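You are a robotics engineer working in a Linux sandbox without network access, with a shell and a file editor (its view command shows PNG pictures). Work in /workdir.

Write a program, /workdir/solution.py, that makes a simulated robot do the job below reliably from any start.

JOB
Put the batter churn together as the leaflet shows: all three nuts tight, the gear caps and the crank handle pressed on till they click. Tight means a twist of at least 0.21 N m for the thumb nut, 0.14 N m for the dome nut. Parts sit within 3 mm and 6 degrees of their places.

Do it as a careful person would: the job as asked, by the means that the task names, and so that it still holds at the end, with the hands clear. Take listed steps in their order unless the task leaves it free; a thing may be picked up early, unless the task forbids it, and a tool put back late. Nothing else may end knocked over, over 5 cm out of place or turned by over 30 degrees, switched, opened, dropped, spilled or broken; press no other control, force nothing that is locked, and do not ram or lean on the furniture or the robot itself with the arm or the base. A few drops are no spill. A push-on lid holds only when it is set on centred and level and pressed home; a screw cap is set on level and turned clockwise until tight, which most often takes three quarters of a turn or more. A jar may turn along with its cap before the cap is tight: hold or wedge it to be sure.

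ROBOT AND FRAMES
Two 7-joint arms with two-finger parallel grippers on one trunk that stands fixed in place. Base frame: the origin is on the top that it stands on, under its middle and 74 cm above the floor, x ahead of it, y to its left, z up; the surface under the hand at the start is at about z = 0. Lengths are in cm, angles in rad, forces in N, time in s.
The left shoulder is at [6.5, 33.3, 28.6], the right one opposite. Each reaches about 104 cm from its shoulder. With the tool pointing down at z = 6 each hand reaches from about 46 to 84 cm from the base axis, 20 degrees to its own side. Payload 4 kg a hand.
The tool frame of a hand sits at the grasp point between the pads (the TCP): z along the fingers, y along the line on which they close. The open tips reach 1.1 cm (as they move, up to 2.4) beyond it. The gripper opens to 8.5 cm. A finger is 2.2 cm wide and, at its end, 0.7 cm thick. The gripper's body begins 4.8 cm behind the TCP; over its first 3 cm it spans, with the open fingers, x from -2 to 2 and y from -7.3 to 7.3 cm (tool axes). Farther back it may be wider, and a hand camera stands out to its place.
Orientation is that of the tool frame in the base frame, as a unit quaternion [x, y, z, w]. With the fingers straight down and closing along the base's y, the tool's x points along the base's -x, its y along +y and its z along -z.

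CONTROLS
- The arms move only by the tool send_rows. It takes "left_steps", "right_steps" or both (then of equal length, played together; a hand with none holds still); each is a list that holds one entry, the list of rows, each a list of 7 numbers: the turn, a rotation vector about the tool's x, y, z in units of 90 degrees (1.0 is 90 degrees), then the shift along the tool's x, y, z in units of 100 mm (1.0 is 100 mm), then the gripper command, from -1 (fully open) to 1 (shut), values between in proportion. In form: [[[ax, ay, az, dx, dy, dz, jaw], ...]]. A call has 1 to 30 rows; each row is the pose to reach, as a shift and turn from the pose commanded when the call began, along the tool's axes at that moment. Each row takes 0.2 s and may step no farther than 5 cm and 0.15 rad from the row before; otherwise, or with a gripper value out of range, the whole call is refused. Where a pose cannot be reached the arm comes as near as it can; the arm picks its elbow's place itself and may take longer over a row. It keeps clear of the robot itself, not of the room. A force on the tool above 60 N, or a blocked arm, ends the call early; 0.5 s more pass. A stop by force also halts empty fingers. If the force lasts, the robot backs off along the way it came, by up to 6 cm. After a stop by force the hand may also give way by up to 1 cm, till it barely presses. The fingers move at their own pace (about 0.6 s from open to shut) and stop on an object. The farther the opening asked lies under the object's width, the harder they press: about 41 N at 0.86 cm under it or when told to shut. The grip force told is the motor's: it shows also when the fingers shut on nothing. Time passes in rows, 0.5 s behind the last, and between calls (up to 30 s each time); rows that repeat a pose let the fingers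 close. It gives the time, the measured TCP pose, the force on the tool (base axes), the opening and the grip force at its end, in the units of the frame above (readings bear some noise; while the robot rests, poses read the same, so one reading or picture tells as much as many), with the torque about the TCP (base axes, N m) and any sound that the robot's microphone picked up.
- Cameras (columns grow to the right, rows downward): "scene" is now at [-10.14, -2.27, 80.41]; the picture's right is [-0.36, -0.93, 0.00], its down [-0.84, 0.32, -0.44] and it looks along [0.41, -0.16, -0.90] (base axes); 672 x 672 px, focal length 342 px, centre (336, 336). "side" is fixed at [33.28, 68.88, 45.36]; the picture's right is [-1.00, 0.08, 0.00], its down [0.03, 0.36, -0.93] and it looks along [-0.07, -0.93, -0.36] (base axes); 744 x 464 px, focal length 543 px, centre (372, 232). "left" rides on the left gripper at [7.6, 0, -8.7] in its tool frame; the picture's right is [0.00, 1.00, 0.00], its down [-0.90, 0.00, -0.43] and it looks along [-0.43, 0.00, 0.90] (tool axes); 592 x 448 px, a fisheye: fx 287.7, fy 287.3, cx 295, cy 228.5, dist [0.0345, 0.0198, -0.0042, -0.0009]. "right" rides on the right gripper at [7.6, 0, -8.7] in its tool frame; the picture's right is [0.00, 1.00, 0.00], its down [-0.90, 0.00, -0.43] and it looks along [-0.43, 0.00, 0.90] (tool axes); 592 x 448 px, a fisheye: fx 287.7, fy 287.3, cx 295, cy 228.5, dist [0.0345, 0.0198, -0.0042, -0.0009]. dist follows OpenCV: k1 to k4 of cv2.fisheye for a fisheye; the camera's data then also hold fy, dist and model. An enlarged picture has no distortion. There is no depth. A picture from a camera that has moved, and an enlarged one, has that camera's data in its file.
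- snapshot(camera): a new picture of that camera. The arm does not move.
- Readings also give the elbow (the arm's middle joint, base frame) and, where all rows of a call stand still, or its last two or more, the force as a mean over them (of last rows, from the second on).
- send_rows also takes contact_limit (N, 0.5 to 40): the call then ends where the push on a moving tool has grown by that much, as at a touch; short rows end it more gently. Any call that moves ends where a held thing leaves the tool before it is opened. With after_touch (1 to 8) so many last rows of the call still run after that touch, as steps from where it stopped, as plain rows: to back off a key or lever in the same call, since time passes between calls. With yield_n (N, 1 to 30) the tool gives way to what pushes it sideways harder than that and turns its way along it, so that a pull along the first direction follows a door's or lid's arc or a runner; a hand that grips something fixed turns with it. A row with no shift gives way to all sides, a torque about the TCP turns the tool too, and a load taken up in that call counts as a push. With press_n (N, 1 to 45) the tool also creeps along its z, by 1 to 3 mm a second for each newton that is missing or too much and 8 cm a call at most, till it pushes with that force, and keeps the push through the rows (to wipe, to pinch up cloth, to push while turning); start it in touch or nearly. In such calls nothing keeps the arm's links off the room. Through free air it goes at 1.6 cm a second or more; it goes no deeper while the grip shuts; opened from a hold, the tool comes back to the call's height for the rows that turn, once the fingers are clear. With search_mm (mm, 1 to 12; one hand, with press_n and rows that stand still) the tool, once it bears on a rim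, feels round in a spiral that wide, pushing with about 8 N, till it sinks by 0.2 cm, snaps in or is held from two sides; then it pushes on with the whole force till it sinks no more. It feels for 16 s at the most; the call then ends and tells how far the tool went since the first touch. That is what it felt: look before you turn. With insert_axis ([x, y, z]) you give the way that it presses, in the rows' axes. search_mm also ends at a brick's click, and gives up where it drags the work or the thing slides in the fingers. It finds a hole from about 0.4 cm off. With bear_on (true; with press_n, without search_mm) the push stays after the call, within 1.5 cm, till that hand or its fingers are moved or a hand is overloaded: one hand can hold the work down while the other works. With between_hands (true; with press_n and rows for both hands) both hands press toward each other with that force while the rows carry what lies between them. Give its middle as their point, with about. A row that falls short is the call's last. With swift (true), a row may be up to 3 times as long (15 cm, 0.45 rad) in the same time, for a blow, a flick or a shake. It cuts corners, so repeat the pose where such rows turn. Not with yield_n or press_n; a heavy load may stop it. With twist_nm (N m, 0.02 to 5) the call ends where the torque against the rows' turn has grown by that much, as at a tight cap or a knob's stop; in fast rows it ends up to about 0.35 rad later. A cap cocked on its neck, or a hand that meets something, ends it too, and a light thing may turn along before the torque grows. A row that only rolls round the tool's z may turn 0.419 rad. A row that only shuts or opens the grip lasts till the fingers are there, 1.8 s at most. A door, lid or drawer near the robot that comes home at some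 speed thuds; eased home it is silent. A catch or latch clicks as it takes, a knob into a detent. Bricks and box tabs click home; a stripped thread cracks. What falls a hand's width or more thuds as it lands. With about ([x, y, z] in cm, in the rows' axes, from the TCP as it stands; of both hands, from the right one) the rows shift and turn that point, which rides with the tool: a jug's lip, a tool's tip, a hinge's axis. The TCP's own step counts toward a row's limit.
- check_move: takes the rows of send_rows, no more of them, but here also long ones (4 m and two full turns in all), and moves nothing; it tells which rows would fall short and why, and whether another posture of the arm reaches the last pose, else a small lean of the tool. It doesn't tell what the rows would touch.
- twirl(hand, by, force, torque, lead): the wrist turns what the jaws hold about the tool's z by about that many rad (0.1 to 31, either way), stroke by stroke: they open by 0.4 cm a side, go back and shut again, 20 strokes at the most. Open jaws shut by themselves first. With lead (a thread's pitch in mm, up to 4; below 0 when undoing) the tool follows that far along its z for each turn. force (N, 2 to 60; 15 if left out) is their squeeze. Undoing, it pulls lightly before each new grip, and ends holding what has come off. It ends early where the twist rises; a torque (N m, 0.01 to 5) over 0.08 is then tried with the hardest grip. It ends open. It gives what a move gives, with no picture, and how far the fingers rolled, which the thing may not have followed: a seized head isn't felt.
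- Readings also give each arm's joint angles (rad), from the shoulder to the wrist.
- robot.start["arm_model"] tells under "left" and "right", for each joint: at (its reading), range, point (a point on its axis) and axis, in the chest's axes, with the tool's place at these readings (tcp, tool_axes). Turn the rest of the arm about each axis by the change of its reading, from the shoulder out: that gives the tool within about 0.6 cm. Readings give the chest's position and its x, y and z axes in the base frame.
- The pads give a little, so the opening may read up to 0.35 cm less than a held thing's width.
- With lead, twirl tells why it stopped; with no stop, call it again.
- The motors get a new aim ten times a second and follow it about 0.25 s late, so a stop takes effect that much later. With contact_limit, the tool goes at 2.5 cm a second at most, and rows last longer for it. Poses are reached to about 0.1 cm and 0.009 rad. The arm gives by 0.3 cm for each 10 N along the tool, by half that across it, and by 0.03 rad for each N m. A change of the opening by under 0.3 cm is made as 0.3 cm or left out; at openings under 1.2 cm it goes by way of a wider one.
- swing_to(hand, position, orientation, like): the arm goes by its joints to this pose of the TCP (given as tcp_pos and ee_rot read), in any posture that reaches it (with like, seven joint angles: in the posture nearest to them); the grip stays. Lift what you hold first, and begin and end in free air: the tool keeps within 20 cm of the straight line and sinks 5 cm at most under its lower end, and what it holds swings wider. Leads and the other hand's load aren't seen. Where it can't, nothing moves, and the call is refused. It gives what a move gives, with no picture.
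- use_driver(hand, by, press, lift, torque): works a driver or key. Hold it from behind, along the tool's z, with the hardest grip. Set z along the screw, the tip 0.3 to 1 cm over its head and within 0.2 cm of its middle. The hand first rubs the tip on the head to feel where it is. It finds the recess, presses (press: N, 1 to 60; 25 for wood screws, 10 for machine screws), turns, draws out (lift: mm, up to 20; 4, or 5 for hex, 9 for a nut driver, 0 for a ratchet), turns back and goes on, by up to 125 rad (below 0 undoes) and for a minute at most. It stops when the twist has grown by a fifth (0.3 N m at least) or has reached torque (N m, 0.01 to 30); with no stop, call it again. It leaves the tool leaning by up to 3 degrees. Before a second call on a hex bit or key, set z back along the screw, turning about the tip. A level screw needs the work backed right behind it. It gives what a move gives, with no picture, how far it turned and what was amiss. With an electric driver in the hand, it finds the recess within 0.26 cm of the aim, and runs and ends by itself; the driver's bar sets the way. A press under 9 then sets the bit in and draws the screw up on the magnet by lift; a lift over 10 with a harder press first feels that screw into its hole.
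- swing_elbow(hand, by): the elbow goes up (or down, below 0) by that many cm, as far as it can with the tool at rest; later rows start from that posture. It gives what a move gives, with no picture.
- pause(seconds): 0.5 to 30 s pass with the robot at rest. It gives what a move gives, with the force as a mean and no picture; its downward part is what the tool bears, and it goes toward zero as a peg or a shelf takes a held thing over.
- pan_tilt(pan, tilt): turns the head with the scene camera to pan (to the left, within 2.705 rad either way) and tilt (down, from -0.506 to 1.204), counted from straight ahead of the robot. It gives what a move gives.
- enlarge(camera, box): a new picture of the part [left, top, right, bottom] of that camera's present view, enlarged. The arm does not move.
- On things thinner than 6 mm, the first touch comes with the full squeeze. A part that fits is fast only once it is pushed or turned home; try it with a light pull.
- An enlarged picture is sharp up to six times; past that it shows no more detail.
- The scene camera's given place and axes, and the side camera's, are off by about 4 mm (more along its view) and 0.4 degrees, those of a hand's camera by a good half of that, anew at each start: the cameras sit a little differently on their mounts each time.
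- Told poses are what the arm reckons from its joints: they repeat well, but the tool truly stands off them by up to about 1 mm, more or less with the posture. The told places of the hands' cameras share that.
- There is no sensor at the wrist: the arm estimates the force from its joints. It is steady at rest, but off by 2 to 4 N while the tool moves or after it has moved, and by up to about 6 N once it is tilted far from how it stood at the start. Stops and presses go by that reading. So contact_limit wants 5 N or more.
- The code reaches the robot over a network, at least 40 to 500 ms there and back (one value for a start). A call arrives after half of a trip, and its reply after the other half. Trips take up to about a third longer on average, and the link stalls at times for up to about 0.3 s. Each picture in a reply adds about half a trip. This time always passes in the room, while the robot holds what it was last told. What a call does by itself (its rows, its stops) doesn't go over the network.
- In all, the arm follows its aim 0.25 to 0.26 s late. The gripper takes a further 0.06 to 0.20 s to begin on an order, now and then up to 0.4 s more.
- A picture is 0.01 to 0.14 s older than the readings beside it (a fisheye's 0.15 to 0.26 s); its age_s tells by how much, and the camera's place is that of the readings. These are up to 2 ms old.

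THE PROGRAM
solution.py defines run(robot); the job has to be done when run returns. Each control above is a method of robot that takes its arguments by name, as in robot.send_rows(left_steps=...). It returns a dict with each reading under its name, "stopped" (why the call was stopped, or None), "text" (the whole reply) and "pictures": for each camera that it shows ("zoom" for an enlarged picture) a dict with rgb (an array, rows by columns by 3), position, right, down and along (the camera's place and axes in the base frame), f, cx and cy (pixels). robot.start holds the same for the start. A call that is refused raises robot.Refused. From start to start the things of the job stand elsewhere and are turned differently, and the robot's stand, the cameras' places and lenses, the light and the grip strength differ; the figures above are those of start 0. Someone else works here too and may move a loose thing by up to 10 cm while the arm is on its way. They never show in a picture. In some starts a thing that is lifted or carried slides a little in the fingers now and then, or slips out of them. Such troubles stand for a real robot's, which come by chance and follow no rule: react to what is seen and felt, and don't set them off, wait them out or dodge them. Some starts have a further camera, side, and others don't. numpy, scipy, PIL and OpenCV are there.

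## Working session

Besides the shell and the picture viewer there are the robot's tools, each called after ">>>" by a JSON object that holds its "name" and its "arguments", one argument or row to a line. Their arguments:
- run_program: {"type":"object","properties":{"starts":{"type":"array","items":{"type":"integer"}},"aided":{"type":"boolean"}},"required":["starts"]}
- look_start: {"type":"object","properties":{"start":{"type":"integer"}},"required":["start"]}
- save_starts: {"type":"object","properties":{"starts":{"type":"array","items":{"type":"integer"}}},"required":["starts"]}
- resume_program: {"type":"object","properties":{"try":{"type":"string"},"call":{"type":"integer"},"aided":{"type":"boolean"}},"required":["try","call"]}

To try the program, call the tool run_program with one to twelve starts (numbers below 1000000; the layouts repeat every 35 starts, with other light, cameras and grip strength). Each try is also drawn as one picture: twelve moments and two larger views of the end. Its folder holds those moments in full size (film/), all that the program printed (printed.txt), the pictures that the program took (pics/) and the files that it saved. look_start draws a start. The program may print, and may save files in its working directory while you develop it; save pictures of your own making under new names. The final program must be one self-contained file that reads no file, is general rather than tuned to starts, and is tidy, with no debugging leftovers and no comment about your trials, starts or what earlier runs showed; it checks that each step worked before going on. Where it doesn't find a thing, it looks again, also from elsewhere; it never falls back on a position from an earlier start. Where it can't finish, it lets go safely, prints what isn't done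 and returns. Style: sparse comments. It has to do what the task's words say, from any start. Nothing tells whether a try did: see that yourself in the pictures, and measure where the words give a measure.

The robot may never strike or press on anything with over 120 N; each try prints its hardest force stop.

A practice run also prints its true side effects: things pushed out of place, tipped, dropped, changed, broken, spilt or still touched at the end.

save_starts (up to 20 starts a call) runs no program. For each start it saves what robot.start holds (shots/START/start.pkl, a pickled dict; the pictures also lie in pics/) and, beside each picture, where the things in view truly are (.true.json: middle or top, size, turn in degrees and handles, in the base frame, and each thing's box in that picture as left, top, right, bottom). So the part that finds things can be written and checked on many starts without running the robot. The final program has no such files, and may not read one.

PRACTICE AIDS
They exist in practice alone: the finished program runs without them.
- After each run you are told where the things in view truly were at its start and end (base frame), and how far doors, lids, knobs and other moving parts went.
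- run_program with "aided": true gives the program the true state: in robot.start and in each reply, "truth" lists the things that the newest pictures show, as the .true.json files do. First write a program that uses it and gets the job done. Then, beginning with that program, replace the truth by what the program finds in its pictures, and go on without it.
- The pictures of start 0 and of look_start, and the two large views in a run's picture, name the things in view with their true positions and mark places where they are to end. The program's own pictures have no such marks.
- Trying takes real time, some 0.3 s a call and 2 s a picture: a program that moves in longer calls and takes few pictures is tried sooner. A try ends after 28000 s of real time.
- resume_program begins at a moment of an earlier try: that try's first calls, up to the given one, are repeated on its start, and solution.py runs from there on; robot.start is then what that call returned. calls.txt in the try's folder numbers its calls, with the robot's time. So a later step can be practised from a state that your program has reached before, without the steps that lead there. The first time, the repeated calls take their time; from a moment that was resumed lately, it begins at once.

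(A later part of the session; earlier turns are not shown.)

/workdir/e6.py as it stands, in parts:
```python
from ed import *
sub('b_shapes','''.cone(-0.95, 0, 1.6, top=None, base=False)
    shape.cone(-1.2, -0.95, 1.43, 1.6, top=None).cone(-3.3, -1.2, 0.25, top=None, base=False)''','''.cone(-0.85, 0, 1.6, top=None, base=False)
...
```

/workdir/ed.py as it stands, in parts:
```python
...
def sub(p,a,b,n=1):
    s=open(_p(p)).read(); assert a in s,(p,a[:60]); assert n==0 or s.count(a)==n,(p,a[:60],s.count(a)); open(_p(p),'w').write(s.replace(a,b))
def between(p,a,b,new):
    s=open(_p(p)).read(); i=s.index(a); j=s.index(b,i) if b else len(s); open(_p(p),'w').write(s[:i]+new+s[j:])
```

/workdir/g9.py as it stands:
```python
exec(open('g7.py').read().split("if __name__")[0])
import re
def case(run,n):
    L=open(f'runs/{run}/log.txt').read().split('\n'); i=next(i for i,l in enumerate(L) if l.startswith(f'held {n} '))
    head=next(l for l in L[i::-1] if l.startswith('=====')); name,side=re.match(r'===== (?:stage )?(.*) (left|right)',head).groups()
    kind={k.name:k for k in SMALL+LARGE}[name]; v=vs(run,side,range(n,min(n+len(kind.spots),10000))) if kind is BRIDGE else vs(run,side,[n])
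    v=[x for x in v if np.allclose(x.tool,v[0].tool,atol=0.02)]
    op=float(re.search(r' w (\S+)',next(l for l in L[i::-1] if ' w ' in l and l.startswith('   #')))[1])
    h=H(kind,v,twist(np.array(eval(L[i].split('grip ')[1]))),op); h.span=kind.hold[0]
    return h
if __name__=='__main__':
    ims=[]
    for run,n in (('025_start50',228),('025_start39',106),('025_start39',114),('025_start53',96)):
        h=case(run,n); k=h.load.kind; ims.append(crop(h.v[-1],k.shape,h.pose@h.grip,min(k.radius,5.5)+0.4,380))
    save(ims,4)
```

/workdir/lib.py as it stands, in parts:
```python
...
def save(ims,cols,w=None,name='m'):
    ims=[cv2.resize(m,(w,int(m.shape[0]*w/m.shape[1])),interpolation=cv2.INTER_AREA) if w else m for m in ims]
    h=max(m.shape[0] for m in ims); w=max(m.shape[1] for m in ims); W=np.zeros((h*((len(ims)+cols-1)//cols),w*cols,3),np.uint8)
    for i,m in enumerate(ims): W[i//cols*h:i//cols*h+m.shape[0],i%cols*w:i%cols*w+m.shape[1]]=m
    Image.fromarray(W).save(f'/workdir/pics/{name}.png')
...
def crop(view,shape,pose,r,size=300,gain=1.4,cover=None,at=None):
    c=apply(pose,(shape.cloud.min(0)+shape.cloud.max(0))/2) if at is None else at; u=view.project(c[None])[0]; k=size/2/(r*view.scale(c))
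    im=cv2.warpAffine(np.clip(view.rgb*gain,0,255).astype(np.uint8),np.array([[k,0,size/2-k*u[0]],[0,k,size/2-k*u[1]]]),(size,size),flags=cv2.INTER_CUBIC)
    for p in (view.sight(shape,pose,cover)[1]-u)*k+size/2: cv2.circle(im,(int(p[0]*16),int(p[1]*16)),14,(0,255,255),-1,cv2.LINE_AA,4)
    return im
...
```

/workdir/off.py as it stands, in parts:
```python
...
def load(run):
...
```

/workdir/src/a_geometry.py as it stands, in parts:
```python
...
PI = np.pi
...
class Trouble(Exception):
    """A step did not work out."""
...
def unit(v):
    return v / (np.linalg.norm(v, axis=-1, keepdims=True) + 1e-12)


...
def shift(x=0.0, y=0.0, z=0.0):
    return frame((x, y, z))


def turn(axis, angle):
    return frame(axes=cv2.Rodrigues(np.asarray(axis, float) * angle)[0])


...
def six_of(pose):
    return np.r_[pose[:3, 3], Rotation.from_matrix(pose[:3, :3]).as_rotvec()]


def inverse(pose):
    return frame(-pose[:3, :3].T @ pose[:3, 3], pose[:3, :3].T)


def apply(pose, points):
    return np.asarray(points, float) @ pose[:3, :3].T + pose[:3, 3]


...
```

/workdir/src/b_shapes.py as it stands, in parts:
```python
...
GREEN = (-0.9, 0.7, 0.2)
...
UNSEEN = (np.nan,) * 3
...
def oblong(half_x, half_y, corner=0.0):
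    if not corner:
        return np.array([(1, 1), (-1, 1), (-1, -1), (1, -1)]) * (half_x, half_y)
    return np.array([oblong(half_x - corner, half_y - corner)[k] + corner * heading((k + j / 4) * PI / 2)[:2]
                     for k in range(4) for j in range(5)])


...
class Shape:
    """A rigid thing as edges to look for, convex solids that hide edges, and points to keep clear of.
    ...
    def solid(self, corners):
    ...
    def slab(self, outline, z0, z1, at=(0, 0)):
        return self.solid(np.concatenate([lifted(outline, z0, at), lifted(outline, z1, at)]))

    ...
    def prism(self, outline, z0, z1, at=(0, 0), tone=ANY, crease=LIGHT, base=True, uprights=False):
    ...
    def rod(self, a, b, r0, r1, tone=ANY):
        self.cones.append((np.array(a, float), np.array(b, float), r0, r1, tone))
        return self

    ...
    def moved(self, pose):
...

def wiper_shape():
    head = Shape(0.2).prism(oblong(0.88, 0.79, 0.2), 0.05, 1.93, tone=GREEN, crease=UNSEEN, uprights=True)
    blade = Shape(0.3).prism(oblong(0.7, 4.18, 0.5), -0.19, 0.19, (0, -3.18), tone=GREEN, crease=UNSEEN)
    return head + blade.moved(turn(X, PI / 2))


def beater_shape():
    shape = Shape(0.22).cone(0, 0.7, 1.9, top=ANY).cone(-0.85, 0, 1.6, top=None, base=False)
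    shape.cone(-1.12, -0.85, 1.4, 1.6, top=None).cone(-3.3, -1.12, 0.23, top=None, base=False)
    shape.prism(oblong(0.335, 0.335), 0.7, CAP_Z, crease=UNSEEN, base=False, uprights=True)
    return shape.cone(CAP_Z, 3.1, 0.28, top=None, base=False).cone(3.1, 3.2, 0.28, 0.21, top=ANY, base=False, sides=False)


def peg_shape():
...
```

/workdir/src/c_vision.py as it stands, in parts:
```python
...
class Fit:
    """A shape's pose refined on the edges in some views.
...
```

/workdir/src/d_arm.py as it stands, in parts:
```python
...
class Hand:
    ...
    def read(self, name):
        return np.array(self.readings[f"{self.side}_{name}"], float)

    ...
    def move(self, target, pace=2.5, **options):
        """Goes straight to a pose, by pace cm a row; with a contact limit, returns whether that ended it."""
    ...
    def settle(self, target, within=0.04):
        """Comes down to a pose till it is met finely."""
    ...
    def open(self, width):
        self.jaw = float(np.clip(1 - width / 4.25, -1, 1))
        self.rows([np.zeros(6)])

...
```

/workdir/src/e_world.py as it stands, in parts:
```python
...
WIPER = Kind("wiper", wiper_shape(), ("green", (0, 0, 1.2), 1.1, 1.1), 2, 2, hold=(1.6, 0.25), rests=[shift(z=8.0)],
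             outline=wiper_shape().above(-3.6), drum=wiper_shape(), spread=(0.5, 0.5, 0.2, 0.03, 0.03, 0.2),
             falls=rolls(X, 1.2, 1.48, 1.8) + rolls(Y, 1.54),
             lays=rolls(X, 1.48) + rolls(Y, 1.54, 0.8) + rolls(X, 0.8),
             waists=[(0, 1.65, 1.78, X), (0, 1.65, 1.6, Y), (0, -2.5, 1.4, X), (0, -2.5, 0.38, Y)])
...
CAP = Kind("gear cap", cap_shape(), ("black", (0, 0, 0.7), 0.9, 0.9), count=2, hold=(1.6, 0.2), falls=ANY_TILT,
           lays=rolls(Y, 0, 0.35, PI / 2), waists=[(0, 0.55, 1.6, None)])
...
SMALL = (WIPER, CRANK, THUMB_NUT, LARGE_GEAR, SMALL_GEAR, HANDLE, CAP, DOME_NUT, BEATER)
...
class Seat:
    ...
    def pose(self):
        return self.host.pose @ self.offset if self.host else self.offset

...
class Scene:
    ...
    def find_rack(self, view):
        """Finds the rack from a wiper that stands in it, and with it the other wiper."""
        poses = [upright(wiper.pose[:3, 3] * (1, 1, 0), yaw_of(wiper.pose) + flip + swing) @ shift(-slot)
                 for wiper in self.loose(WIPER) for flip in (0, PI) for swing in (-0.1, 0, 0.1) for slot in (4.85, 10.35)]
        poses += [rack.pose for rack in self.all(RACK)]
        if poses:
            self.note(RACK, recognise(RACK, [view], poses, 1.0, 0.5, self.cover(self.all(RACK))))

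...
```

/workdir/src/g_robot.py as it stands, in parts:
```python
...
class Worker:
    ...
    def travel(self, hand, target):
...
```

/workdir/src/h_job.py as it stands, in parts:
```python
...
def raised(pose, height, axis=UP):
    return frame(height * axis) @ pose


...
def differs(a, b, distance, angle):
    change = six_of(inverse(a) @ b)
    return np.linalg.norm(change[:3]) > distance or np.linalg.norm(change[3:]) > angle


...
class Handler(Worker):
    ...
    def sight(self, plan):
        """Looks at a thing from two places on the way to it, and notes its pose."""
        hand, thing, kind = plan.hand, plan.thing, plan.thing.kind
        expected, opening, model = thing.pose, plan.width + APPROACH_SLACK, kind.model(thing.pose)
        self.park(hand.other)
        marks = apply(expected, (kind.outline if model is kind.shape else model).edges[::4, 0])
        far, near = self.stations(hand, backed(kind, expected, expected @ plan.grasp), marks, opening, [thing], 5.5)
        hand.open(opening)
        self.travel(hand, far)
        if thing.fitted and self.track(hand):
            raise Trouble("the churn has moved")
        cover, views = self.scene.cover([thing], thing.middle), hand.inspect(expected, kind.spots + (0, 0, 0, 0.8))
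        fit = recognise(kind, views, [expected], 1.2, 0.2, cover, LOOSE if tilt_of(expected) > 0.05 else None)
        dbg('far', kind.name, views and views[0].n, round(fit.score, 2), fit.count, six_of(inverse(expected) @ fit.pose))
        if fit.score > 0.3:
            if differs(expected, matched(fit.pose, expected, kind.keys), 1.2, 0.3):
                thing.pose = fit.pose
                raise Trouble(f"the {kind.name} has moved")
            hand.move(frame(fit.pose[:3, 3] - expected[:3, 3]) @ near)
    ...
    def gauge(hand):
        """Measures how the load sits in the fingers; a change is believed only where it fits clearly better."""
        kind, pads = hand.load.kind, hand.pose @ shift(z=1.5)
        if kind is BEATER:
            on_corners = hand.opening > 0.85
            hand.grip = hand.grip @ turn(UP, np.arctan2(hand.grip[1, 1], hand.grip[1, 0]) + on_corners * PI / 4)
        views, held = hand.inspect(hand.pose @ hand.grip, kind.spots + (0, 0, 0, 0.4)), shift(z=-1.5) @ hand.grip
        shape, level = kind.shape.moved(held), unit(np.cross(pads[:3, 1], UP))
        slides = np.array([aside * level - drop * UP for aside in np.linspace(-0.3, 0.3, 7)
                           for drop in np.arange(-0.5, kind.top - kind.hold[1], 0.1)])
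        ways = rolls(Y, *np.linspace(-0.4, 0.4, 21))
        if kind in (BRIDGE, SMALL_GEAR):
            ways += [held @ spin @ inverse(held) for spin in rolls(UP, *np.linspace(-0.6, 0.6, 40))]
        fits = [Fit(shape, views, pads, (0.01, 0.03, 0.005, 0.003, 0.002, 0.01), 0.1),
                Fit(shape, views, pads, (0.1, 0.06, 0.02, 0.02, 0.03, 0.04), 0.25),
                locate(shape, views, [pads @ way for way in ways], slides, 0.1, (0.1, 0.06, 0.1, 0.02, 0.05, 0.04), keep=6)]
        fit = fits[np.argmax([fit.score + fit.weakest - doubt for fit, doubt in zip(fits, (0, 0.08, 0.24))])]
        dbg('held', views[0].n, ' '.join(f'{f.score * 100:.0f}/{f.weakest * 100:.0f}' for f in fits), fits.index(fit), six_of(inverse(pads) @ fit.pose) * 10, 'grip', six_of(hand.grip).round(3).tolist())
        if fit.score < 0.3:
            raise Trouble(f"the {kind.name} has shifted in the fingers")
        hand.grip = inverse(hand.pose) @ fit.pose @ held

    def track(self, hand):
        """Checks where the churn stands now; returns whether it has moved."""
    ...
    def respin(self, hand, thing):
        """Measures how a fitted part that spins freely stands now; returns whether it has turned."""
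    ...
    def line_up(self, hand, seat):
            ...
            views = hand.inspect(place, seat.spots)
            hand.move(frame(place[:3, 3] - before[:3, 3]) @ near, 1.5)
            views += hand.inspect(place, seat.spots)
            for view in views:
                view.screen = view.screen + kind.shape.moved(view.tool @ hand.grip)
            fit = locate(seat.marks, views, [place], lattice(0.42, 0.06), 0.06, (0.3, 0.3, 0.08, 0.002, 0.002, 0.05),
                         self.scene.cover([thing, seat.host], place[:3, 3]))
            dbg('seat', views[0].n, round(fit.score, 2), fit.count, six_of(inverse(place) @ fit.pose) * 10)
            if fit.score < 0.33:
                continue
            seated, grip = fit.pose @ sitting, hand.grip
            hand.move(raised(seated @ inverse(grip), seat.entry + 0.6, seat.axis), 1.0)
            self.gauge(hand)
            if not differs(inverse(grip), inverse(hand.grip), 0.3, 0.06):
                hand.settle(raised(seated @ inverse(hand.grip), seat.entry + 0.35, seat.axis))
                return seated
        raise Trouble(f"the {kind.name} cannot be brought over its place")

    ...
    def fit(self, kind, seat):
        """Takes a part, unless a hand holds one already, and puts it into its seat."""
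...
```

```bash
cd /workdir && cp -r src src_bak5 && cat ed.py && cat g7.py | head -30 && cat > e10.py <<'E'
from ed import *
sub('b_shapes','''    return head + blade.moved(turn(X, PI / 2))''','''    tip = Shape(0.06).prism(oblong(0.7, 4.18, 0.5), -0.19, 0.19, (0, -3.18), tone=GREEN, crease=UNSEEN, uprights=True)
    blade.edges = np.r_[blade.edges, tip.edges[(abs(tip.edges[:, 1, 2]) > 0.9) & (tip.edges[:, 0, 1] < -3)]]
    return head + blade.moved(turn(X, PI / 2))''')
E
python e10.py && cat > g12.py <<'E'
exec(open('g9.py').read().split("if __name__=='__main__':\n    ims")[0])
import sys
OUT=[]
def dbg(*a): OUT.append(a)
for s in sys.argv[1:]:
    run='025_start'+s; L=open(f'runs/{run}/log.txt').read().split('\n')
    for l in L:
        if not l.startswith('held'): continue
        n=int(l.split()[1]); h=case(run,n)
        if h.load.kind is not WIPER: continue
        try: Handler.gauge(h); e=''
        except Trouble: e='FAIL'
        o=OUT[-1]
        print(s,n,o[2],o[3],o[4].round(1),e,flush=True)
E
(python g12.py 53 39 45 48 36 > o1.txt & python g12.py 50 42 41 47 37 > o2.txt; wait; cat o1.txt o2.txt)
```

```text
def _p(p): return '/workdir/src/'+p+('' if p.endswith('.py') else '.py')
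def sub(p,a,b,n=1):
    s=open(_p(p)).read(); assert a in s,(p,a[:60]); assert n==0 or s.count(a)==n,(p,a[:60],s.count(a)); open(_p(p),'w').write(s.replace(a,b))
def between(p,a,b,new):
    s=open(_p(p)).read(); i=s.index(a); j=s.index(b,i) if b else len(s); open(_p(p),'w').write(s[:i]+new+s[j:])
exec(open('lib.py').read())
def dbg(*a): print(*a[:5])
class H:
    def __init__(s,kind,views,grip,opening): s.load=Thing(kind,np.eye(4)); s.v=views; s.pose=views[0].tool; s.grip=grip; s.opening=opening
    def inspect(s,*a): return s.v
def vs(run,side,ns):
    w=offline(run+'/ck_calib.pkl'); o=[]
    for n in ns:
        v=V(run,n); v.pose=v.tool@getattr(w,side).mount; v.n=n; o.append(v)
    return o
if __name__=='__main__':
    ims=[]
    v=vs('023_start13','left',[68]); h=H(BOWL,v,inverse(shift(z=-4.52)@v[0].tool)@upright((42.33,44.78,0.05)),0.3); Handler.gauge(h); ims.append(draw(v[0],BOWL.shape,h.pose@h.grip))
    for n in (74,80):
        v=vs('023_start13','left',[n]); h=H(BOWL,v,h.grip,0.3); Handler.gauge(h); ims.append(draw(v[0],BOWL.shape,h.pose@h.grip))
    v=vs('023_start18','right',[91,92,93]); h=H(BRIDGE,v,inverse(shift(z=-4.54)@v[0].tool)@upright((14.23,4.95,2.84),1.1687),0.8); Handler.gauge(h)
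    v=vs('023_start13','left',[81]); seated=upright((36.75,7.45,1.4))
    tries = [raised(seated, z) @ turn(heading(k * PI / 4), tilt) for z in np.arange(0, 2.5, 0.4) for k, tilt in [(0, 0), *itertools.product(range(8), (0.1, 0.25))]]
    f=locate(BOWL.shape,v,tries,lattice(0.6,0.2),0.2,LOOSE,None,6); print(f.score,f.pose[:3,3],tilt_of(f.pose)); ims.append(draw(v[0],BOWL.shape,f.pose))
    f=Fit(BOWL.shape,v,seated,(0.3,0.3,0.3,0.1,0.1,0.1),0.6); print(f.score,f.pose[:3,3],tilt_of(f.pose))
    save(ims,2,480)
53 200 61/19 72/36 66/23 1 [ 0.2 -0.4  0.  -0.   0.1 -0.1] 
53 204 52/13 68/41 68/52 1 [ 1.  -0.1  0.   0.  -0.1 -0.2] 
53 208 55/38 76/52 77/61 1 [-0.1 -0.4  0.  -0.1  0.1  0.1] 
53 212 60/33 65/50 62/52 1 [-0.2 -0.4  0.   0.   0.2 -0. ] 
39 106 61/13 74/43 74/48 1 [-0.5 -0.  -0.   0.   0.2 -0. ] 
39 110 27/4 49/38 56/50 2 [-2.5 -0.1  6.2 -0.1  0.5 -0.1] 
39 114 36/10 48/33 57/46 2 [-2.8 -0.2  5.4 -0.1  0.7 -0. ] 
39 118 35/18 47/33 55/38 1 [0.1 0.3 0.  0.1 0.5 0. ] 
39 122 39/22 39/23 53/34 2 [-3.3  0.2  5.   0.   0.8  0. ] 
39 126 33/19 44/33 52/41 1 [-0.3  0.  -0.   0.1  0.4  0.1] 
39 130 34/20 35/17 52/39 2 [-3.1  0.4  5.   0.1  0.8  0.1] 
39 134 57/22 67/46 69/50 1 [ 0.3  0.2  0.   0.  -0.1  0.1] 
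39 138 48/11 62/37 74/57 2 [-3.9  0.1  6.4  0.   0.4  0.3] 
45 133 52/31 61/38 70/40 1 [-0.1  0.1  0.  -0.1  0.1  0. ] 
45 137 39/32 63/52 64/51 1 [-0.4 -0.1 -0.   0.   0.5 -0.3] 
48 122 69/35 75/48 78/51 1 [-0.4 -0.2  0.  -0.   0.1 -0.1] 
48 126 49/22 59/42 62/49 1 [ 0.6  0.1  0.   0.   0.  -0. ] 
36 127 31/22 60/40 64/34 1 [-0.5  0.3 -0.  -0.1  0.   0. ] 
36 131 38/19 44/25 58/34 2 [ 2.6 -0.1 -2.9  0.   0.9 -0. ] 
50 166 58/39 61/40 66/24 0 [ 0.  -0.1  0.   0.   0.  -0. ] 
50 170 57/38 63/49 72/61 2 [-1.2 -0.3  2.  -0.1  0.5 -0.2] 
50 174 52/24 63/46 67/53 1 [-0.4  0.6  0.  -0.   0.1 -0.1] 
50 178 48/26 56/39 68/58 2 [-3.9 -0.4  5.5 -0.   0.7 -0.3] 
42 149 64/23 73/45 73/46 1 [-0.1 -0.  -0.  -0.   0.2 -0. ] 
42 153 36/27 47/32 52/41 1 [ 0.3  0.1  0.  -0.   0.4 -0. ] 
42 157 61/30 74/48 66/62 1 [-0.5 -0.  -0.   0.1  0.  -0. ] 
42 161 64/44 66/51 67/45 1 [ 0.1 -0.1  0.  -0.   0.  -0. ] 
41 122 53/25 64/46 68/31 1 [ 0.1 -0.1  0.   0.1  0.1 -0.1] 
41 126 35/29 46/31 52/45 2 [-2.  -0.3  2.8 -0.1  0.6 -0. ] 
41 130 45/17 61/43 58/33 1 [-0.7 -0.  -0.   0.2  0.3 -0.2] 
41 134 55/22 74/34 78/38 1 [0.2 0.2 0.  0.  0.3 0.1] 
41 138 62/38 71/49 75/49 1 [ 0.   0.2 -0.  -0.  -0.1  0. ] 
47 133 56/4 75/49 74/52 1 [-0.7  0.  -0.  -0.   0.3 -0. ] 
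47 137 55/41 64/40 67/45 0 [ 0.  -0.2  0.   0.   0.  -0. ] 
47 151 2/0 19/0 50/21 2 [-3.   0.5  1.6  0.   0.  -0.1] 
47 155 40/37 43/38 65/31 0 [ 0. -0.  0.  0.  0. -0.] 
37 99 51/1 72/53 72/52 1 [-0.9 -0.3 -0.  -0.   0.3 -0. ] 
37 103 41/31 44/31 57/44 2 [-1.  -0.5  1.1 -0.1  0.7 -0.1] 
```

```bash
cd /workdir && cat > g11.py <<'E'
exec(open('g9.py').read().split("if __name__=='__main__':\n    ims")[0])
import sys
def dbg(*a): pass
ims=[]
for c in sys.argv[1:]:
    s,n=map(int,c.split(':'))
    h=case(f'025_start{s}',n); v=h.v[0]; g=h.grip; a=crop(v,WIPER.shape,h.pose@g,3.6,640,at=apply(h.pose@g,(0,0,-0.8)))[:,200:440]
    Handler.gauge(h); b=crop(v,WIPER.shape,h.pose@h.grip,3.6,640,at=apply(h.pose@g,(0,0,-0.8)))[:,200:440]
    ims+=[a,b]; print(six_of(g),six_of(h.grip))
save(ims,6)
E
python g11.py 50:178 39:138 37:103; grep -h "SLIDE.*wiper" runs/025_start{50,39,37,41}/log.txt
```

```text
[-0.24  0.02  2.69 -0.01  2.99 -0.01] [-0.55 -0.01  3.25  0.03  3.05 -0.02]
[-0.24  0.02  2.71  0.    2.99  0.  ] [-0.57  0.02  3.35 -0.05  3.03  0.01]
[-0.05 -0.02  2.62 -0.01  3.14 -0.  ] [-0.07 -0.06  2.73 -0.01 -3.08  0.02]
SLIDE 297 bowl wiper [-0.03 -0.01  5.29] -> [-0.05  0.04  5.61] at [29.2  7.9 16.4] -169.0 1
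```

View /workdir/pics/m.png

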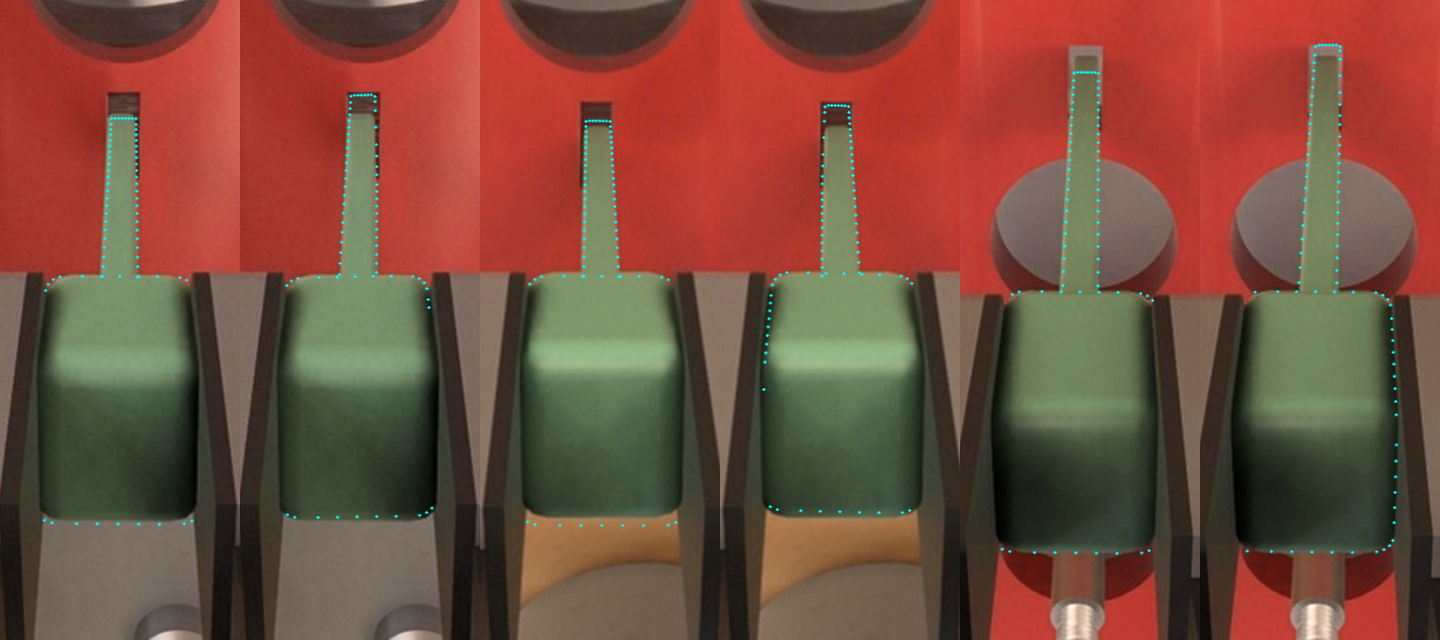

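```bash
cd /workdir && cat > e10.py <<'E'
from ed import *
between('b_shapes','def wiper_shape','def beater_shape','''def wiper_shape():
    head, r = Shape(0.15).slab(oblong(0.9, 0.8, 0.2), 0.03, 1.97), 0.25
    corners = [np.array(corner) for corner in itertools.product((r - 0.9, 0.9 - r), (r - 0.8, 0.8 - r), (r, 2 - r))]
    for a, b in itertools.combinations(corners, 2):
        if np.count_nonzero(a - b) == 1:
            head.rod(a, b, r, r, GREEN)
    blade = Shape(0.3).prism(oblong(0.7, 4.18, 0.5), -0.19, 0.19, (0, -3.18), tone=GREEN, crease=UNSEEN)
    tip = Shape(0.09).prism(oblong(0.7, 4.18, 0.5), -0.19, 0.19, (0, -3.18), tone=(-0.4, 0.9, 0), uprights=True).edges
    blade.edges = np.r_[blade.edges, tip[(abs(tip[:, 1, 2]) > 0.9) & (tip[:, 0, 1] < -3)]]
    return head + blade.moved(turn(X, PI / 2))


''')
sub('h_job','np.linspace(-0.3, 0.3, 7)','(-0.1, 0, 0.1)')
E
python e10.py; grep -h "bowl wiper" -m1 -A8 shots/0/pics/000_scene.true.json 2>/dev/null | head -12; python g11.py 50:178 39:138 37:103; (python g12.py 53 39 45 48 36 > o1.txt & python g12.py 50 42 41 47 37 > o2.txt; wait; cat o1.txt o2.txt)
```

```text
{"time_s": 0.0, "things": [{"name": "churn foot", "centre": [26.6, -16.4, 6.3], "size": [26.0, 15.0, 12.5], "yaw": 82.0, "tilt": 0, "foot_top_z": [0.0, 12.5], "box": [284, 304, 389, 372]}, {"name": "steel mixing bowl", "centre": [46.1, 12.8, 3.8], "size": [16.6, 16.3, 7.6], "yaw": -68.0, "tilt": 0, "foot_top_z": [0.0, 7.6], "box": [167, 271, 237, 334]}, {"name": "churn bridge", "centre": [18.4, 11.5, 4.1], "size": [25.0, 5.4, 7.4], "yaw": -150.0, "tilt": 2, "foot_top_z": [0.0, 8.1], "box": [197, 364, 282, 443]}, {"name": "wire beater", "centre": [44.0, -14.0, 1.8], "size": [3.8, 3.8, 12.1], "yaw": 98.0, "tilt": 88, "foot_top_z": [-0.4, 3.9], "box": [294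, 269, 318, 303]}, {"name": "bowl wiper", "centre": [44.5, -54.1, 5.3], "size": [1.8, 1.6, 9.4], "yaw": -88.0, "tilt": 0, "foot_top_z": [0.6, 10.0], "box": [432, 222, 444, 240]}, {"name": "small gear", "centre": [26.2, -43.6, 1.3], "size": [2.3, 2.3, 1.8], "yaw": -105.0, "tilt": 0, "foot_top_z": [0.4, 2.2], "box": [424, 299, 435, 311]}, {"name": "wire beater", "centre": [43.2, -28.0, 1.8], "size": [3.8, 3.8, 12.1], "yaw": 133.0, "tilt": 88, "foot_top_z": [-0.4, 3.9], "box": [334, 262, 373, 283]}, {"name": "bowl wiper", "centre": [44.7, -59.6, 5.3], "size": [1.8, 1.6, 9.4], "yaw": -88.0, "tilt": 0, "foot_top_z": [0.6, 10.0], "box": [449, 216, 461, 234]}, {"name": "small gear", "centre": [24.7, -49.0, 1.3], "size": [2.3, 2.3, 1.8], "yaw": -105.0, "tilt": 0, "foot_top_z": [0.4, 2.2], "box": [444, 297, 456, 309]}, {"name": "large gear", "centre": [31.3, -56.8, 2.7], "size": [4.2, 4.2, 4.5], "yaw": -105.0, "tilt": 0, "foot_top_z": [0.4, 4.9], "box": [454, 266, 471, 285]}, {"name": "crank arm", "centre": [26.8, -64.9, 1.7], "size": [8.2, 3.0, 2.5], "yaw": -105.0, "tilt": 0, "foot_top_z": [0.4, 2.9]}, {"name": "gear cap", "centre": [31.3, -44.9, 1.1], "size": [1.6, 1.6, 1.3], "yaw": -105.0, "tilt": 0, "foot_top_z": [0.4, 1.7], "box": [422, 286, 428, 293]}, {"name": "thumb nut", "centre": [23.3, -54.4, 1.0], "size": [2.8, 2.7, 1.2], "yaw": -105.0, "tilt": 0, "foot_top_z": [0.4, 1.6], "box": [464, 296, 475, 306]}, {"name": "gear cap", "centre": [30.0, -49.8, 1.1], "size": [1.6, 1.6, 1.3], "yaw": -105.0, "tilt": 0, "foot_top_z": [0.4, 1.7], "box": [439, 285, 446, 291]}, {"name": "thumb nut", "centre": [21.8, -60.0, 1.0], "size": [2.8, 2.7, 1.2], "yaw": -105.0, "tilt": 0, "foot_top_z": [0.4, 1.6]}, {"name": "crank handle", "centre": [20.4, -65.5, 2.2], "size": [2.5, 2.4, 3.6], "yaw":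 -105.0, "tilt": 0, "foot_top_z": [0.4, 4.0]}]}
[-0.24  0.02  2.69 -0.01  2.99 -0.01] [-0.17  0.01  2.69 -0.01  2.99 -0.01]
[-0.24  0.02  2.71  0.    2.99  0.  ] [-0.15  0.01  2.71  0.01  2.97  0.01]
[-0.05 -0.02  2.62 -0.01  3.14 -0.  ] [ 0.12 -0.03  2.52  0.01 -3.1  -0.  ]
53 200 75/17 87/65 87/65 1 [ 0.1 -0.4  0.  -0.   0.1 -0.1] 
53 204 70/39 80/65 80/66 1 [ 0.3 -0.  -0.   0.1  0.  -0.2] 
53 208 57/7 84/63 85/63 1 [ 0.1 -0.3  0.  -0.1  0.1  0.1] 
53 212 62/3 69/57 63/51 1 [ 0.5 -0.2  0.   0.1  0.1  0. ] 
39 106 78/0 88/68 89/68 1 [ 0.2 -0.  -0.   0.   0.1 -0. ] 
39 110 36/5 46/19 54/42 2 [ 0.  -0.1  2.  -0.1  0.4 -0. ] 
39 114 41/0 53/41 51/40 1 [ 0.6 -0.1  0.  -0.   0.4 -0. ] 
39 118 39/0 52/41 54/43 1 [0.6 0.2 0.  0.1 0.4 0.1] 
39 122 42/0 43/0 52/40 2 [ 1.   0.  -1.   0.   0.5  0. ] 
39 126 34/0 47/37 50/40 1 [0.6 0.1 0.  0.1 0.3 0. ] 
39 130 36/0 39/0 48/39 2 [ 1.   0.3 -1.   0.1  0.5  0. ] 
39 134 59/16 69/43 69/43 1 [ 0.3  0.2  0.   0.  -0.1  0.1] 
39 138 47/1 60/40 60/42 1 [ 1.1 -0.   0.   0.  -0.2 -0. ] 
45 133 62/46 70/52 76/57 1 [-0.1  0.1  0.  -0.1  0.1  0. ] 
45 137 37/0 66/47 67/48 1 [ 0.5 -0.1  0.   0.   0.4 -0.4] 
48 122 86/67 87/67 87/67 0 [ 0.  -0.2  0.   0.   0.  -0. ] 
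48 126 58/9 67/55 66/54 1 [ 0.3  0.  -0.  -0.   0.1  0. ] 
36 127 35/25 65/51 68/22 1 [-0.2  0.3  0.  -0.1 -0.   0.1] 
36 131 34/0 44/22 66/52 2 [ 1.6 -0.  -0.9  0.   0.9 -0. ] 
50 166 66/52 69/55 70/56 0 [ 0.  -0.1  0.   0.   0.  -0. ] 
50 170 63/36 65/34 68/55 2 [ 1.1 -0.4  6.  -0.1  0.1 -0.1] 
50 174 65/28 72/44 66/29 1 [-0.   0.4 -0.  -0.1  0.1  0.1] 
50 178 44/3 57/42 63/42 1 [ 0.6 -0.1  0.   0.   0.   0. ] 
42 149 76/0 84/67 85/67 1 [ 0.3 -0.   0.  -0.   0.1 -0. ] 
42 153 36/12 46/34 48/35 1 [ 0.6  0.   0.  -0.   0.4  0. ] 
42 157 67/32 70/40 69/40 1 [ 0.1 -0.  -0.   0.1 -0.1 -0. ] 
42 161 56/28 61/41 63/41 1 [ 0.5 -0.1  0.  -0.  -0.  -0. ] 
41 122 62/14 71/58 74/60 1 [-0.  -0.2  0.   0.   0.1 -0. ] 
41 126 32/4 38/12 49/39 2 [ 0.1 -0.2 -0.  -0.1  0.5 -0.1] 
41 130 47/14 63/41 63/0 1 [-0.5 -0.  -0.   0.2  0.3 -0.1] 
41 134 47/3 72/42 72/42 1 [0.4 0.3 0.  0.  0.2 0.1] 
41 138 53/4 67/39 73/44 1 [ 0.7  0.1  0.  -0.  -0.2 -0. ] 
47 133 75/0 87/67 88/67 1 [ 0.3  0.  -0.  -0.   0.1 -0. ] 
47 137 57/12 69/55 69/55 1 [ 0.6 -0.3  0.  -0.1  0.4 -0.1] 
47 151 1/0 42/0 73/0 2 [-1.4  0.2 -1.3  0.   0.1 -0.2] 
47 155 15/0 68/0 73/0 1 [ 0.3 -0.1 -0.  -0.   0.1  0.3] 
37 99 71/0 78/58 83/62 1 [ 0.2 -0.2  0.  -0.   0.2 -0. ] 
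37 103 35/0 45/19 51/39 2 [ 1.1 -0.  -1.1  0.   0.5 -0. ] 
```

View /workdir/pics/m.png

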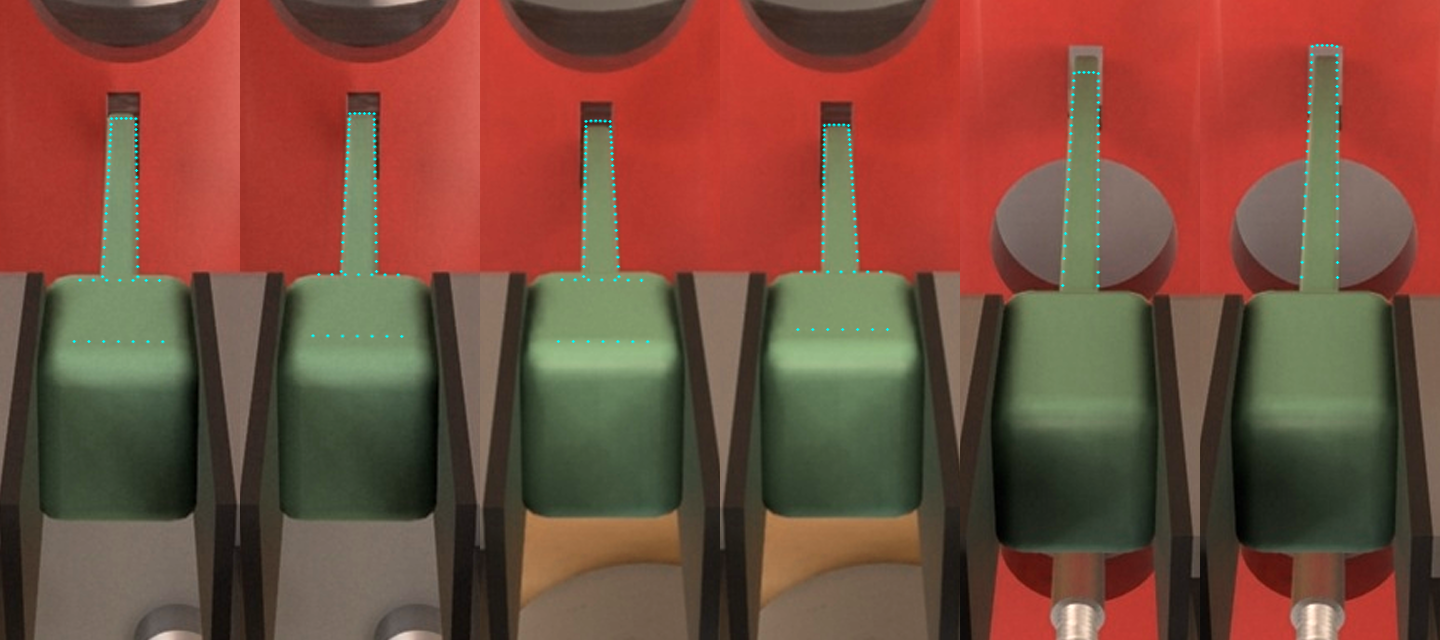

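```bash
cd /workdir && cat > e10.py <<'E'
from ed import *
sub('b_shapes','''    head, r = Shape(0.15).slab(oblong(0.9, 0.8, 0.2), 0.03, 1.97), 0.25
    corners = [np.array(corner) for corner in itertools.product((r - 0.9, 0.9 - r), (r - 0.8, 0.8 - r), (r, 2 - r))]
''','''    r, ball = 0.25, unit(np.array(list(itertools.product((-1, 0, 1), repeat=3)), float))
    corners = np.array(list(itertools.product((r - 0.9, 0.9 - r), (r - 0.8, 0.8 - r), (r, 2 - r))))
    head = Shape(0.17).solid((corners[:, None] + 1.06 * r * ball).reshape(-1, 3))
''')
sub('h_job','''            self.travel(hand, far)
            if self.track(hand) or seat.host.kind in SMALL and kind is not CAP and self.respin(hand, seat.host):
''','''            self.travel(hand, far)
            if self.gauge(hand) or self.track(hand) or seat.host.kind in SMALL and kind is not CAP and self.respin(hand, seat.host):
''')
between('h_job','''            if fit.score < 0.33:
                continue
            seated, grip''','''        raise Trouble(f"the {kind.name} cannot be brought''','''            if fit.score > 0.33:
                goal = fit.pose @ sitting @ inverse(hand.grip)
                hand.move(raised(goal, seat.entry + 0.6, seat.axis), 1.0)
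                hand.settle(raised(goal, seat.entry + 0.35, seat.axis))
                return fit.pose @ sitting
''')
sub('h_job','''"""Measures how the load sits in the fingers; a change is believed only where it fits clearly better."""''','''"""Measures how the load sits in the fingers; returns whether it has shifted."""''')
sub('h_job','''        hand.grip = inverse(hand.pose) @ fit.pose @ held
''','''        before, hand.grip = hand.grip, inverse(hand.pose) @ fit.pose @ held
        return differs(inverse(before), inverse(hand.grip), 0.3, 0.06)
''')
E
python e10.py; python g11.py 50:166 39:106 37:99; (python g12.py 53 39 45 48 36 > o1.txt & python g12.py 50 42 41 47 37 > o2.txt; wait; cat o1.txt o2.txt)
```

```text
[ 0.01 -0.    2.64  0.01 -3.14 -0.  ] [ 0.04 -0.    2.64  0.01 -3.14 -0.01]
[-0.03  0.    2.61 -3.14 -0.   -0.  ] [ 0.01 -0.01  2.61 -3.14  0.    0.02]
[ 0.02  0.01  2.65 -0.   -3.14  0.01] [ 0.01 -0.01  2.65 -0.01 -3.11  0.01]
53 200 62/7 77/43 78/46 1 [ 0.7 -0.4  0.  -0.  -0.  -0.1] 
53 204 58/13 76/56 77/66 1 [ 1.6 -0.1  0.   0.  -0.1 -0.2] 
53 208 53/25 77/57 76/52 1 [-0.3 -0.3 -0.  -0.1  0.1  0.1] 
53 212 55/6 62/46 69/57 2 [ 1.7 -0.4 -2.6  0.   0.6  0.1] 
39 106 67/15 78/45 79/44 1 [ 0.2 -0.  -0.   0.   0.1 -0. ] 
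39 110 30/7 39/11 55/44 2 [ 1.2 -0.1  1.2 -0.1  0.2 -0. ] 
39 114 37/13 53/44 53/43 1 [ 1.1 -0.1  0.  -0.   0.4 -0. ] 
39 118 35/10 55/45 54/45 1 [0.8 0.2 0.  0.1 0.4 0.1] 
39 122 38/13 49/38 56/45 1 [0.5 0.1 0.  0.  0.1 0. ] 
39 126 30/6 53/43 53/43 1 [0.5 0.1 0.  0.1 0.3 0.1] 
39 130 31/3 44/37 51/44 1 [0.7 0.2 0.  0.  0.1 0.1] 
39 134 69/49 77/64 78/65 1 [ 0.1  0.3 -0.   0.  -0.1  0. ] 
39 138 49/5 63/52 73/54 1 [ 0.5 -0.1  0.   0.  -0.1  0. ] 
45 133 53/25 71/56 72/32 1 [-0.4  0.1 -0.  -0.1  0.1 -0. ] 
45 137 30/1 54/39 60/46 1 [-0.9 -0.2 -0.   0.   0.3 -0.4] 
48 122 77/47 74/34 86/72 2 [ 1.3 -0.2 -2.3 -0.  -0.1 -0.1] 
48 126 47/3 67/57 74/62 1 [ 0.9  0.1  0.  -0.  -0.  -0. ] 
36 127 30/21 66/54 69/36 1 [-0.8  0.3 -0.  -0.1  0.1  0.1] 
36 131 37/9 39/12 65/54 2 [ 1.7 -0.  -2.1  0.   1.  -0.1] 
50 166 57/32 62/41 69/19 1 [0.2 0.  0.  0.  0.  0. ] 
50 170 60/44 62/44 66/56 0 [ 0.  -0.2  0.   0.   0.  -0. ] 
50 174 67/28 72/43 80/68 2 [ 1.3  0.4 -2.3 -0.1  0.1  0.1] 
50 178 50/21 59/45 72/59 2 [ 0.3 -0.2 -0.1 -0.   0.4 -0.2] 
42 149 63/2 75/45 76/46 1 [ 0.7 -0.   0.  -0.   0.1  0. ] 
42 153 38/29 46/36 52/41 1 [ 0.   0.  -0.  -0.   0.4  0. ] 
42 157 72/46 74/54 79/61 1 [-0.  -0.  -0.   0.1 -0.   0. ] 
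42 161 60/42 64/52 78/66 2 [ 1.  -0.2 -1.5 -0.   0.5 -0. ] 
41 122 51/6 63/43 71/23 1 [ 0.7 -0.2  0.   0.  -0.  -0.1] 
41 126 34/29 40/33 54/44 2 [ 1.9 -0.2 -2.3 -0.1  0.4 -0. ] 
41 130 42/7 59/38 70/58 2 [ 0.6  0.  -2.   0.2  0.2 -0.2] 
41 134 52/22 72/47 76/57 1 [-0.1  0.3 -0.   0.   0.2  0.1] 
41 138 50/3 62/38 79/56 2 [ 0.4  0.2 -1.2  0.1  0.3 -0.1] 
47 133 67/21 76/44 77/43 1 [-0.   0.  -0.  -0.   0.2 -0. ] 
47 137 50/17 62/52 68/57 1 [-0.3 -0.3 -0.  -0.1  0.5 -0.1] 
47 151 1/0 32/0 66/0 2 [-2.1  0.1 -0.5  0.   0.2 -0. ] 
47 155 19/0 69/0 71/0 1 [ 0.3 -0.  -0.  -0.   0.1  0.3] 
37 99 60/10 69/39 71/19 1 [-0.3 -0.3 -0.  -0.   0.2 -0. ] 
37 103 30/3 42/31 52/42 2 [ 1.5 -0.  -2.2  0.   0.5 -0. ] 
```

View /workdir/pics/m.png

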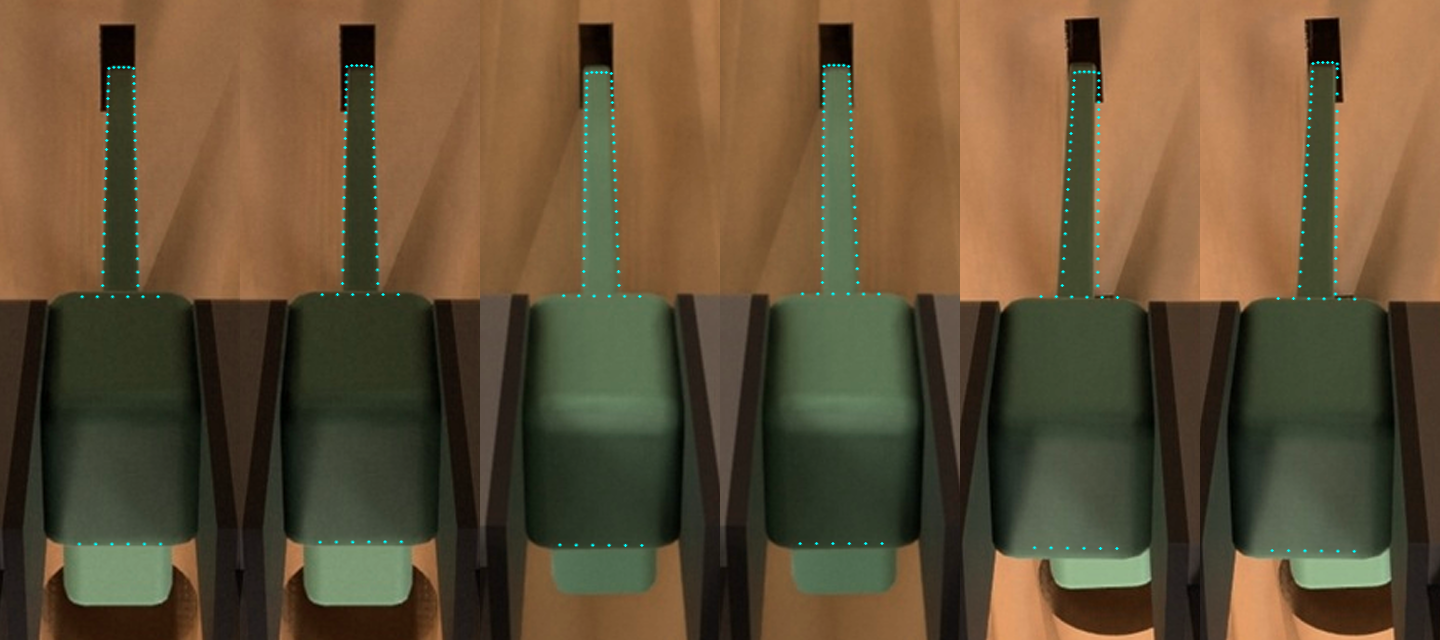

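```bash
cd /workdir && cat > g13.py <<'E'
exec(open('g9.py').read().split("if __name__=='__main__':\n    ims")[0])
src=open('src/b_shapes.py').read(); src=src[src.index('def wiper_shape'):src.index('def beater_shape')]
C=[case(f'025_start{s}',n) for s,n in ((53,200),(53,208),(39,106),(39,134),(45,133),(48,122),(50,166),(50,174),(42,149),(42,157),(41,122),(47,133),(37,99))]
for r in (0.1,0.14,0.18,0.22):
    exec(src.replace('r, ball = 0.25','r, ball = %f'%r)); S=wiper_shape(); o=[]
    for h in C:
        pads=h.pose@shift(z=1.5); sh=S.moved(shift(z=-1.5)@h.grip)
        f=Fit(sh,h.v,pads,(0.1, 0.06, 0.02, 0.02, 0.03, 0.04), 0.25); g=Fit(sh,h.v,f.pose,(0.2, 0.06, 0.2, 0.02, 0.05, 0.04), 0.15)
        o.append([f.score,f.weakest,g.score,g.weakest,*six_of(inverse(pads)@g.pose)[[0,2,4]]*10])
    print(r,np.median(o,0),np.std(o,0)[4:])
E
python g13.py
```

```text
0.1 [ 0.66  0.32  0.67  0.33 -0.33  0.26  0.1 ] [0.49 0.45 0.12]
0.14 [ 0.71  0.46  0.72  0.51 -0.39  0.23  0.09] [0.42 0.58 0.1 ]
0.18 [ 0.73  0.46  0.74  0.5  -0.1   0.03  0.12] [0.49 0.7  0.1 ]
0.22 [ 0.77  0.48  0.78  0.48  0.22 -0.29  0.09] [0.41 0.64 0.1 ]
```

```bash
cd /workdir && sed -i 's/r, ball = 0.25/r, ball = 0.19/' src/b_shapes.py; (python g12.py 53 39 45 48 36 > o1.txt & python g12.py 50 42 41 47 37 > o2.txt; wait; cat o1.txt o2.txt | awk '$6!=1 && $6!=0'); cat p4.py p5.py
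```

```text
39 110 28/2 38/11 55/45 2 [-0.7 -0.1  3.9 -0.1  0.4 -0.1] 
39 122 39/18 46/36 55/44 2 [-1.4  0.1  2.6  0.   0.6  0. ] 
39 130 30/3 43/36 51/43 2 [-0.6  0.3  1.6  0.1  0.6  0. ] 
45 137 33/15 56/39 63/48 2 [ 1.1 -0.1 -2.1  0.   0.4 -0.3] 
36 131 39/16 44/23 66/55 2 [ 1.  -0.  -1.3  0.   1.  -0.1] 
50 178 44/14 58/49 72/60 2 [-1.  -0.3  1.7 -0.   0.5 -0.2] 
41 126 35/30 44/36 53/43 2 [ 0.2 -0.2 -0.  -0.1  0.5 -0.1] 
41 138 55/20 63/39 75/55 2 [ 0.4  0.2 -0.9  0.1  0.3 -0.1] 
47 151 1/0 28/0 59/0 2 [-2.1  0.2 -0.6 -0.   0.1  0. ] 
37 103 35/25 44/34 57/47 2 [ 1.3 -0.  -1.7  0.   0.5 -0. ] 
exec(open('lib.py').read())
import time
for s in (45,48,36,37):
    w=offline(f'025_start{s}/ck_end.pkl'); br=w.scene.one(BRIDGE)
    t=next(t for t in w.scene.all(WIPER) if not t.fitted); print(s,t.pose.round(2)[:3].tolist())
    seat=Seat(br,shift(-SLOT_X,0,0.1),7.3,[(0,0,0,3)]); P=Planner(w,t)
    G=WIPER.low_grasps(t.pose); print(len(G),'grip',[round((P.plan(t.pose,None,[g]) or [99])[0],1) for g in G])
    print('leave',[round(min(P.leaving(h,seat,g.pose,g.width)[0] for h in w.hands),1) for g in G],[round(pad_end(*g),2) for g in G][:8])
exec(open('lib.py').read())
def why(space,w,tool,opening,without):
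    j=space.linkage.solve(tool)
    if j is None: return 'IK'
    boxes=hand_boxes(opening); o=[]
    for t in w.scene.things:
        if t in without: continue
        p=apply(inverse(tool)@t.pose,t.kind.shape.cloud); p[:,1]=abs(p[:,1]); d=box_distance(p[:,None],boxes[:,0],boxes[:,1])
        o.append((round(d.min(),2),t.kind.name[:6],int(d.min(0).argmin())))
    c=np.where(CORNERS[:,None],boxes[:,1],boxes[:,0]).reshape(-1,3); c=apply(tool,np.r_[c,c*(1,-1,1)])
    o+=[(round(space.to_table(c)+0.3,2),'table',0),(round(space.to_room(c).min()-0.7,2),'room',0)]
    return f"{space.gap(j,opening,tool):.2f}:{min(o)[1]}{min(o)[2]}"
if __name__=='__main__':
  for s in (45,48,36,37):
    w=offline(f'025_start{s}/ck_end.pkl'); t=next(t for t in w.scene.all(WIPER) if not t.fitted); P=Planner(w,t)
    print(s,[why(P.spaces[w.right],w,t.pose@g.pose,g.width+APPROACH_SLACK,[t]) for g in WIPER.low_grasps(t.pose)],[(x.kind.name,x.score) for x in w.scene.things if not x.score])
```

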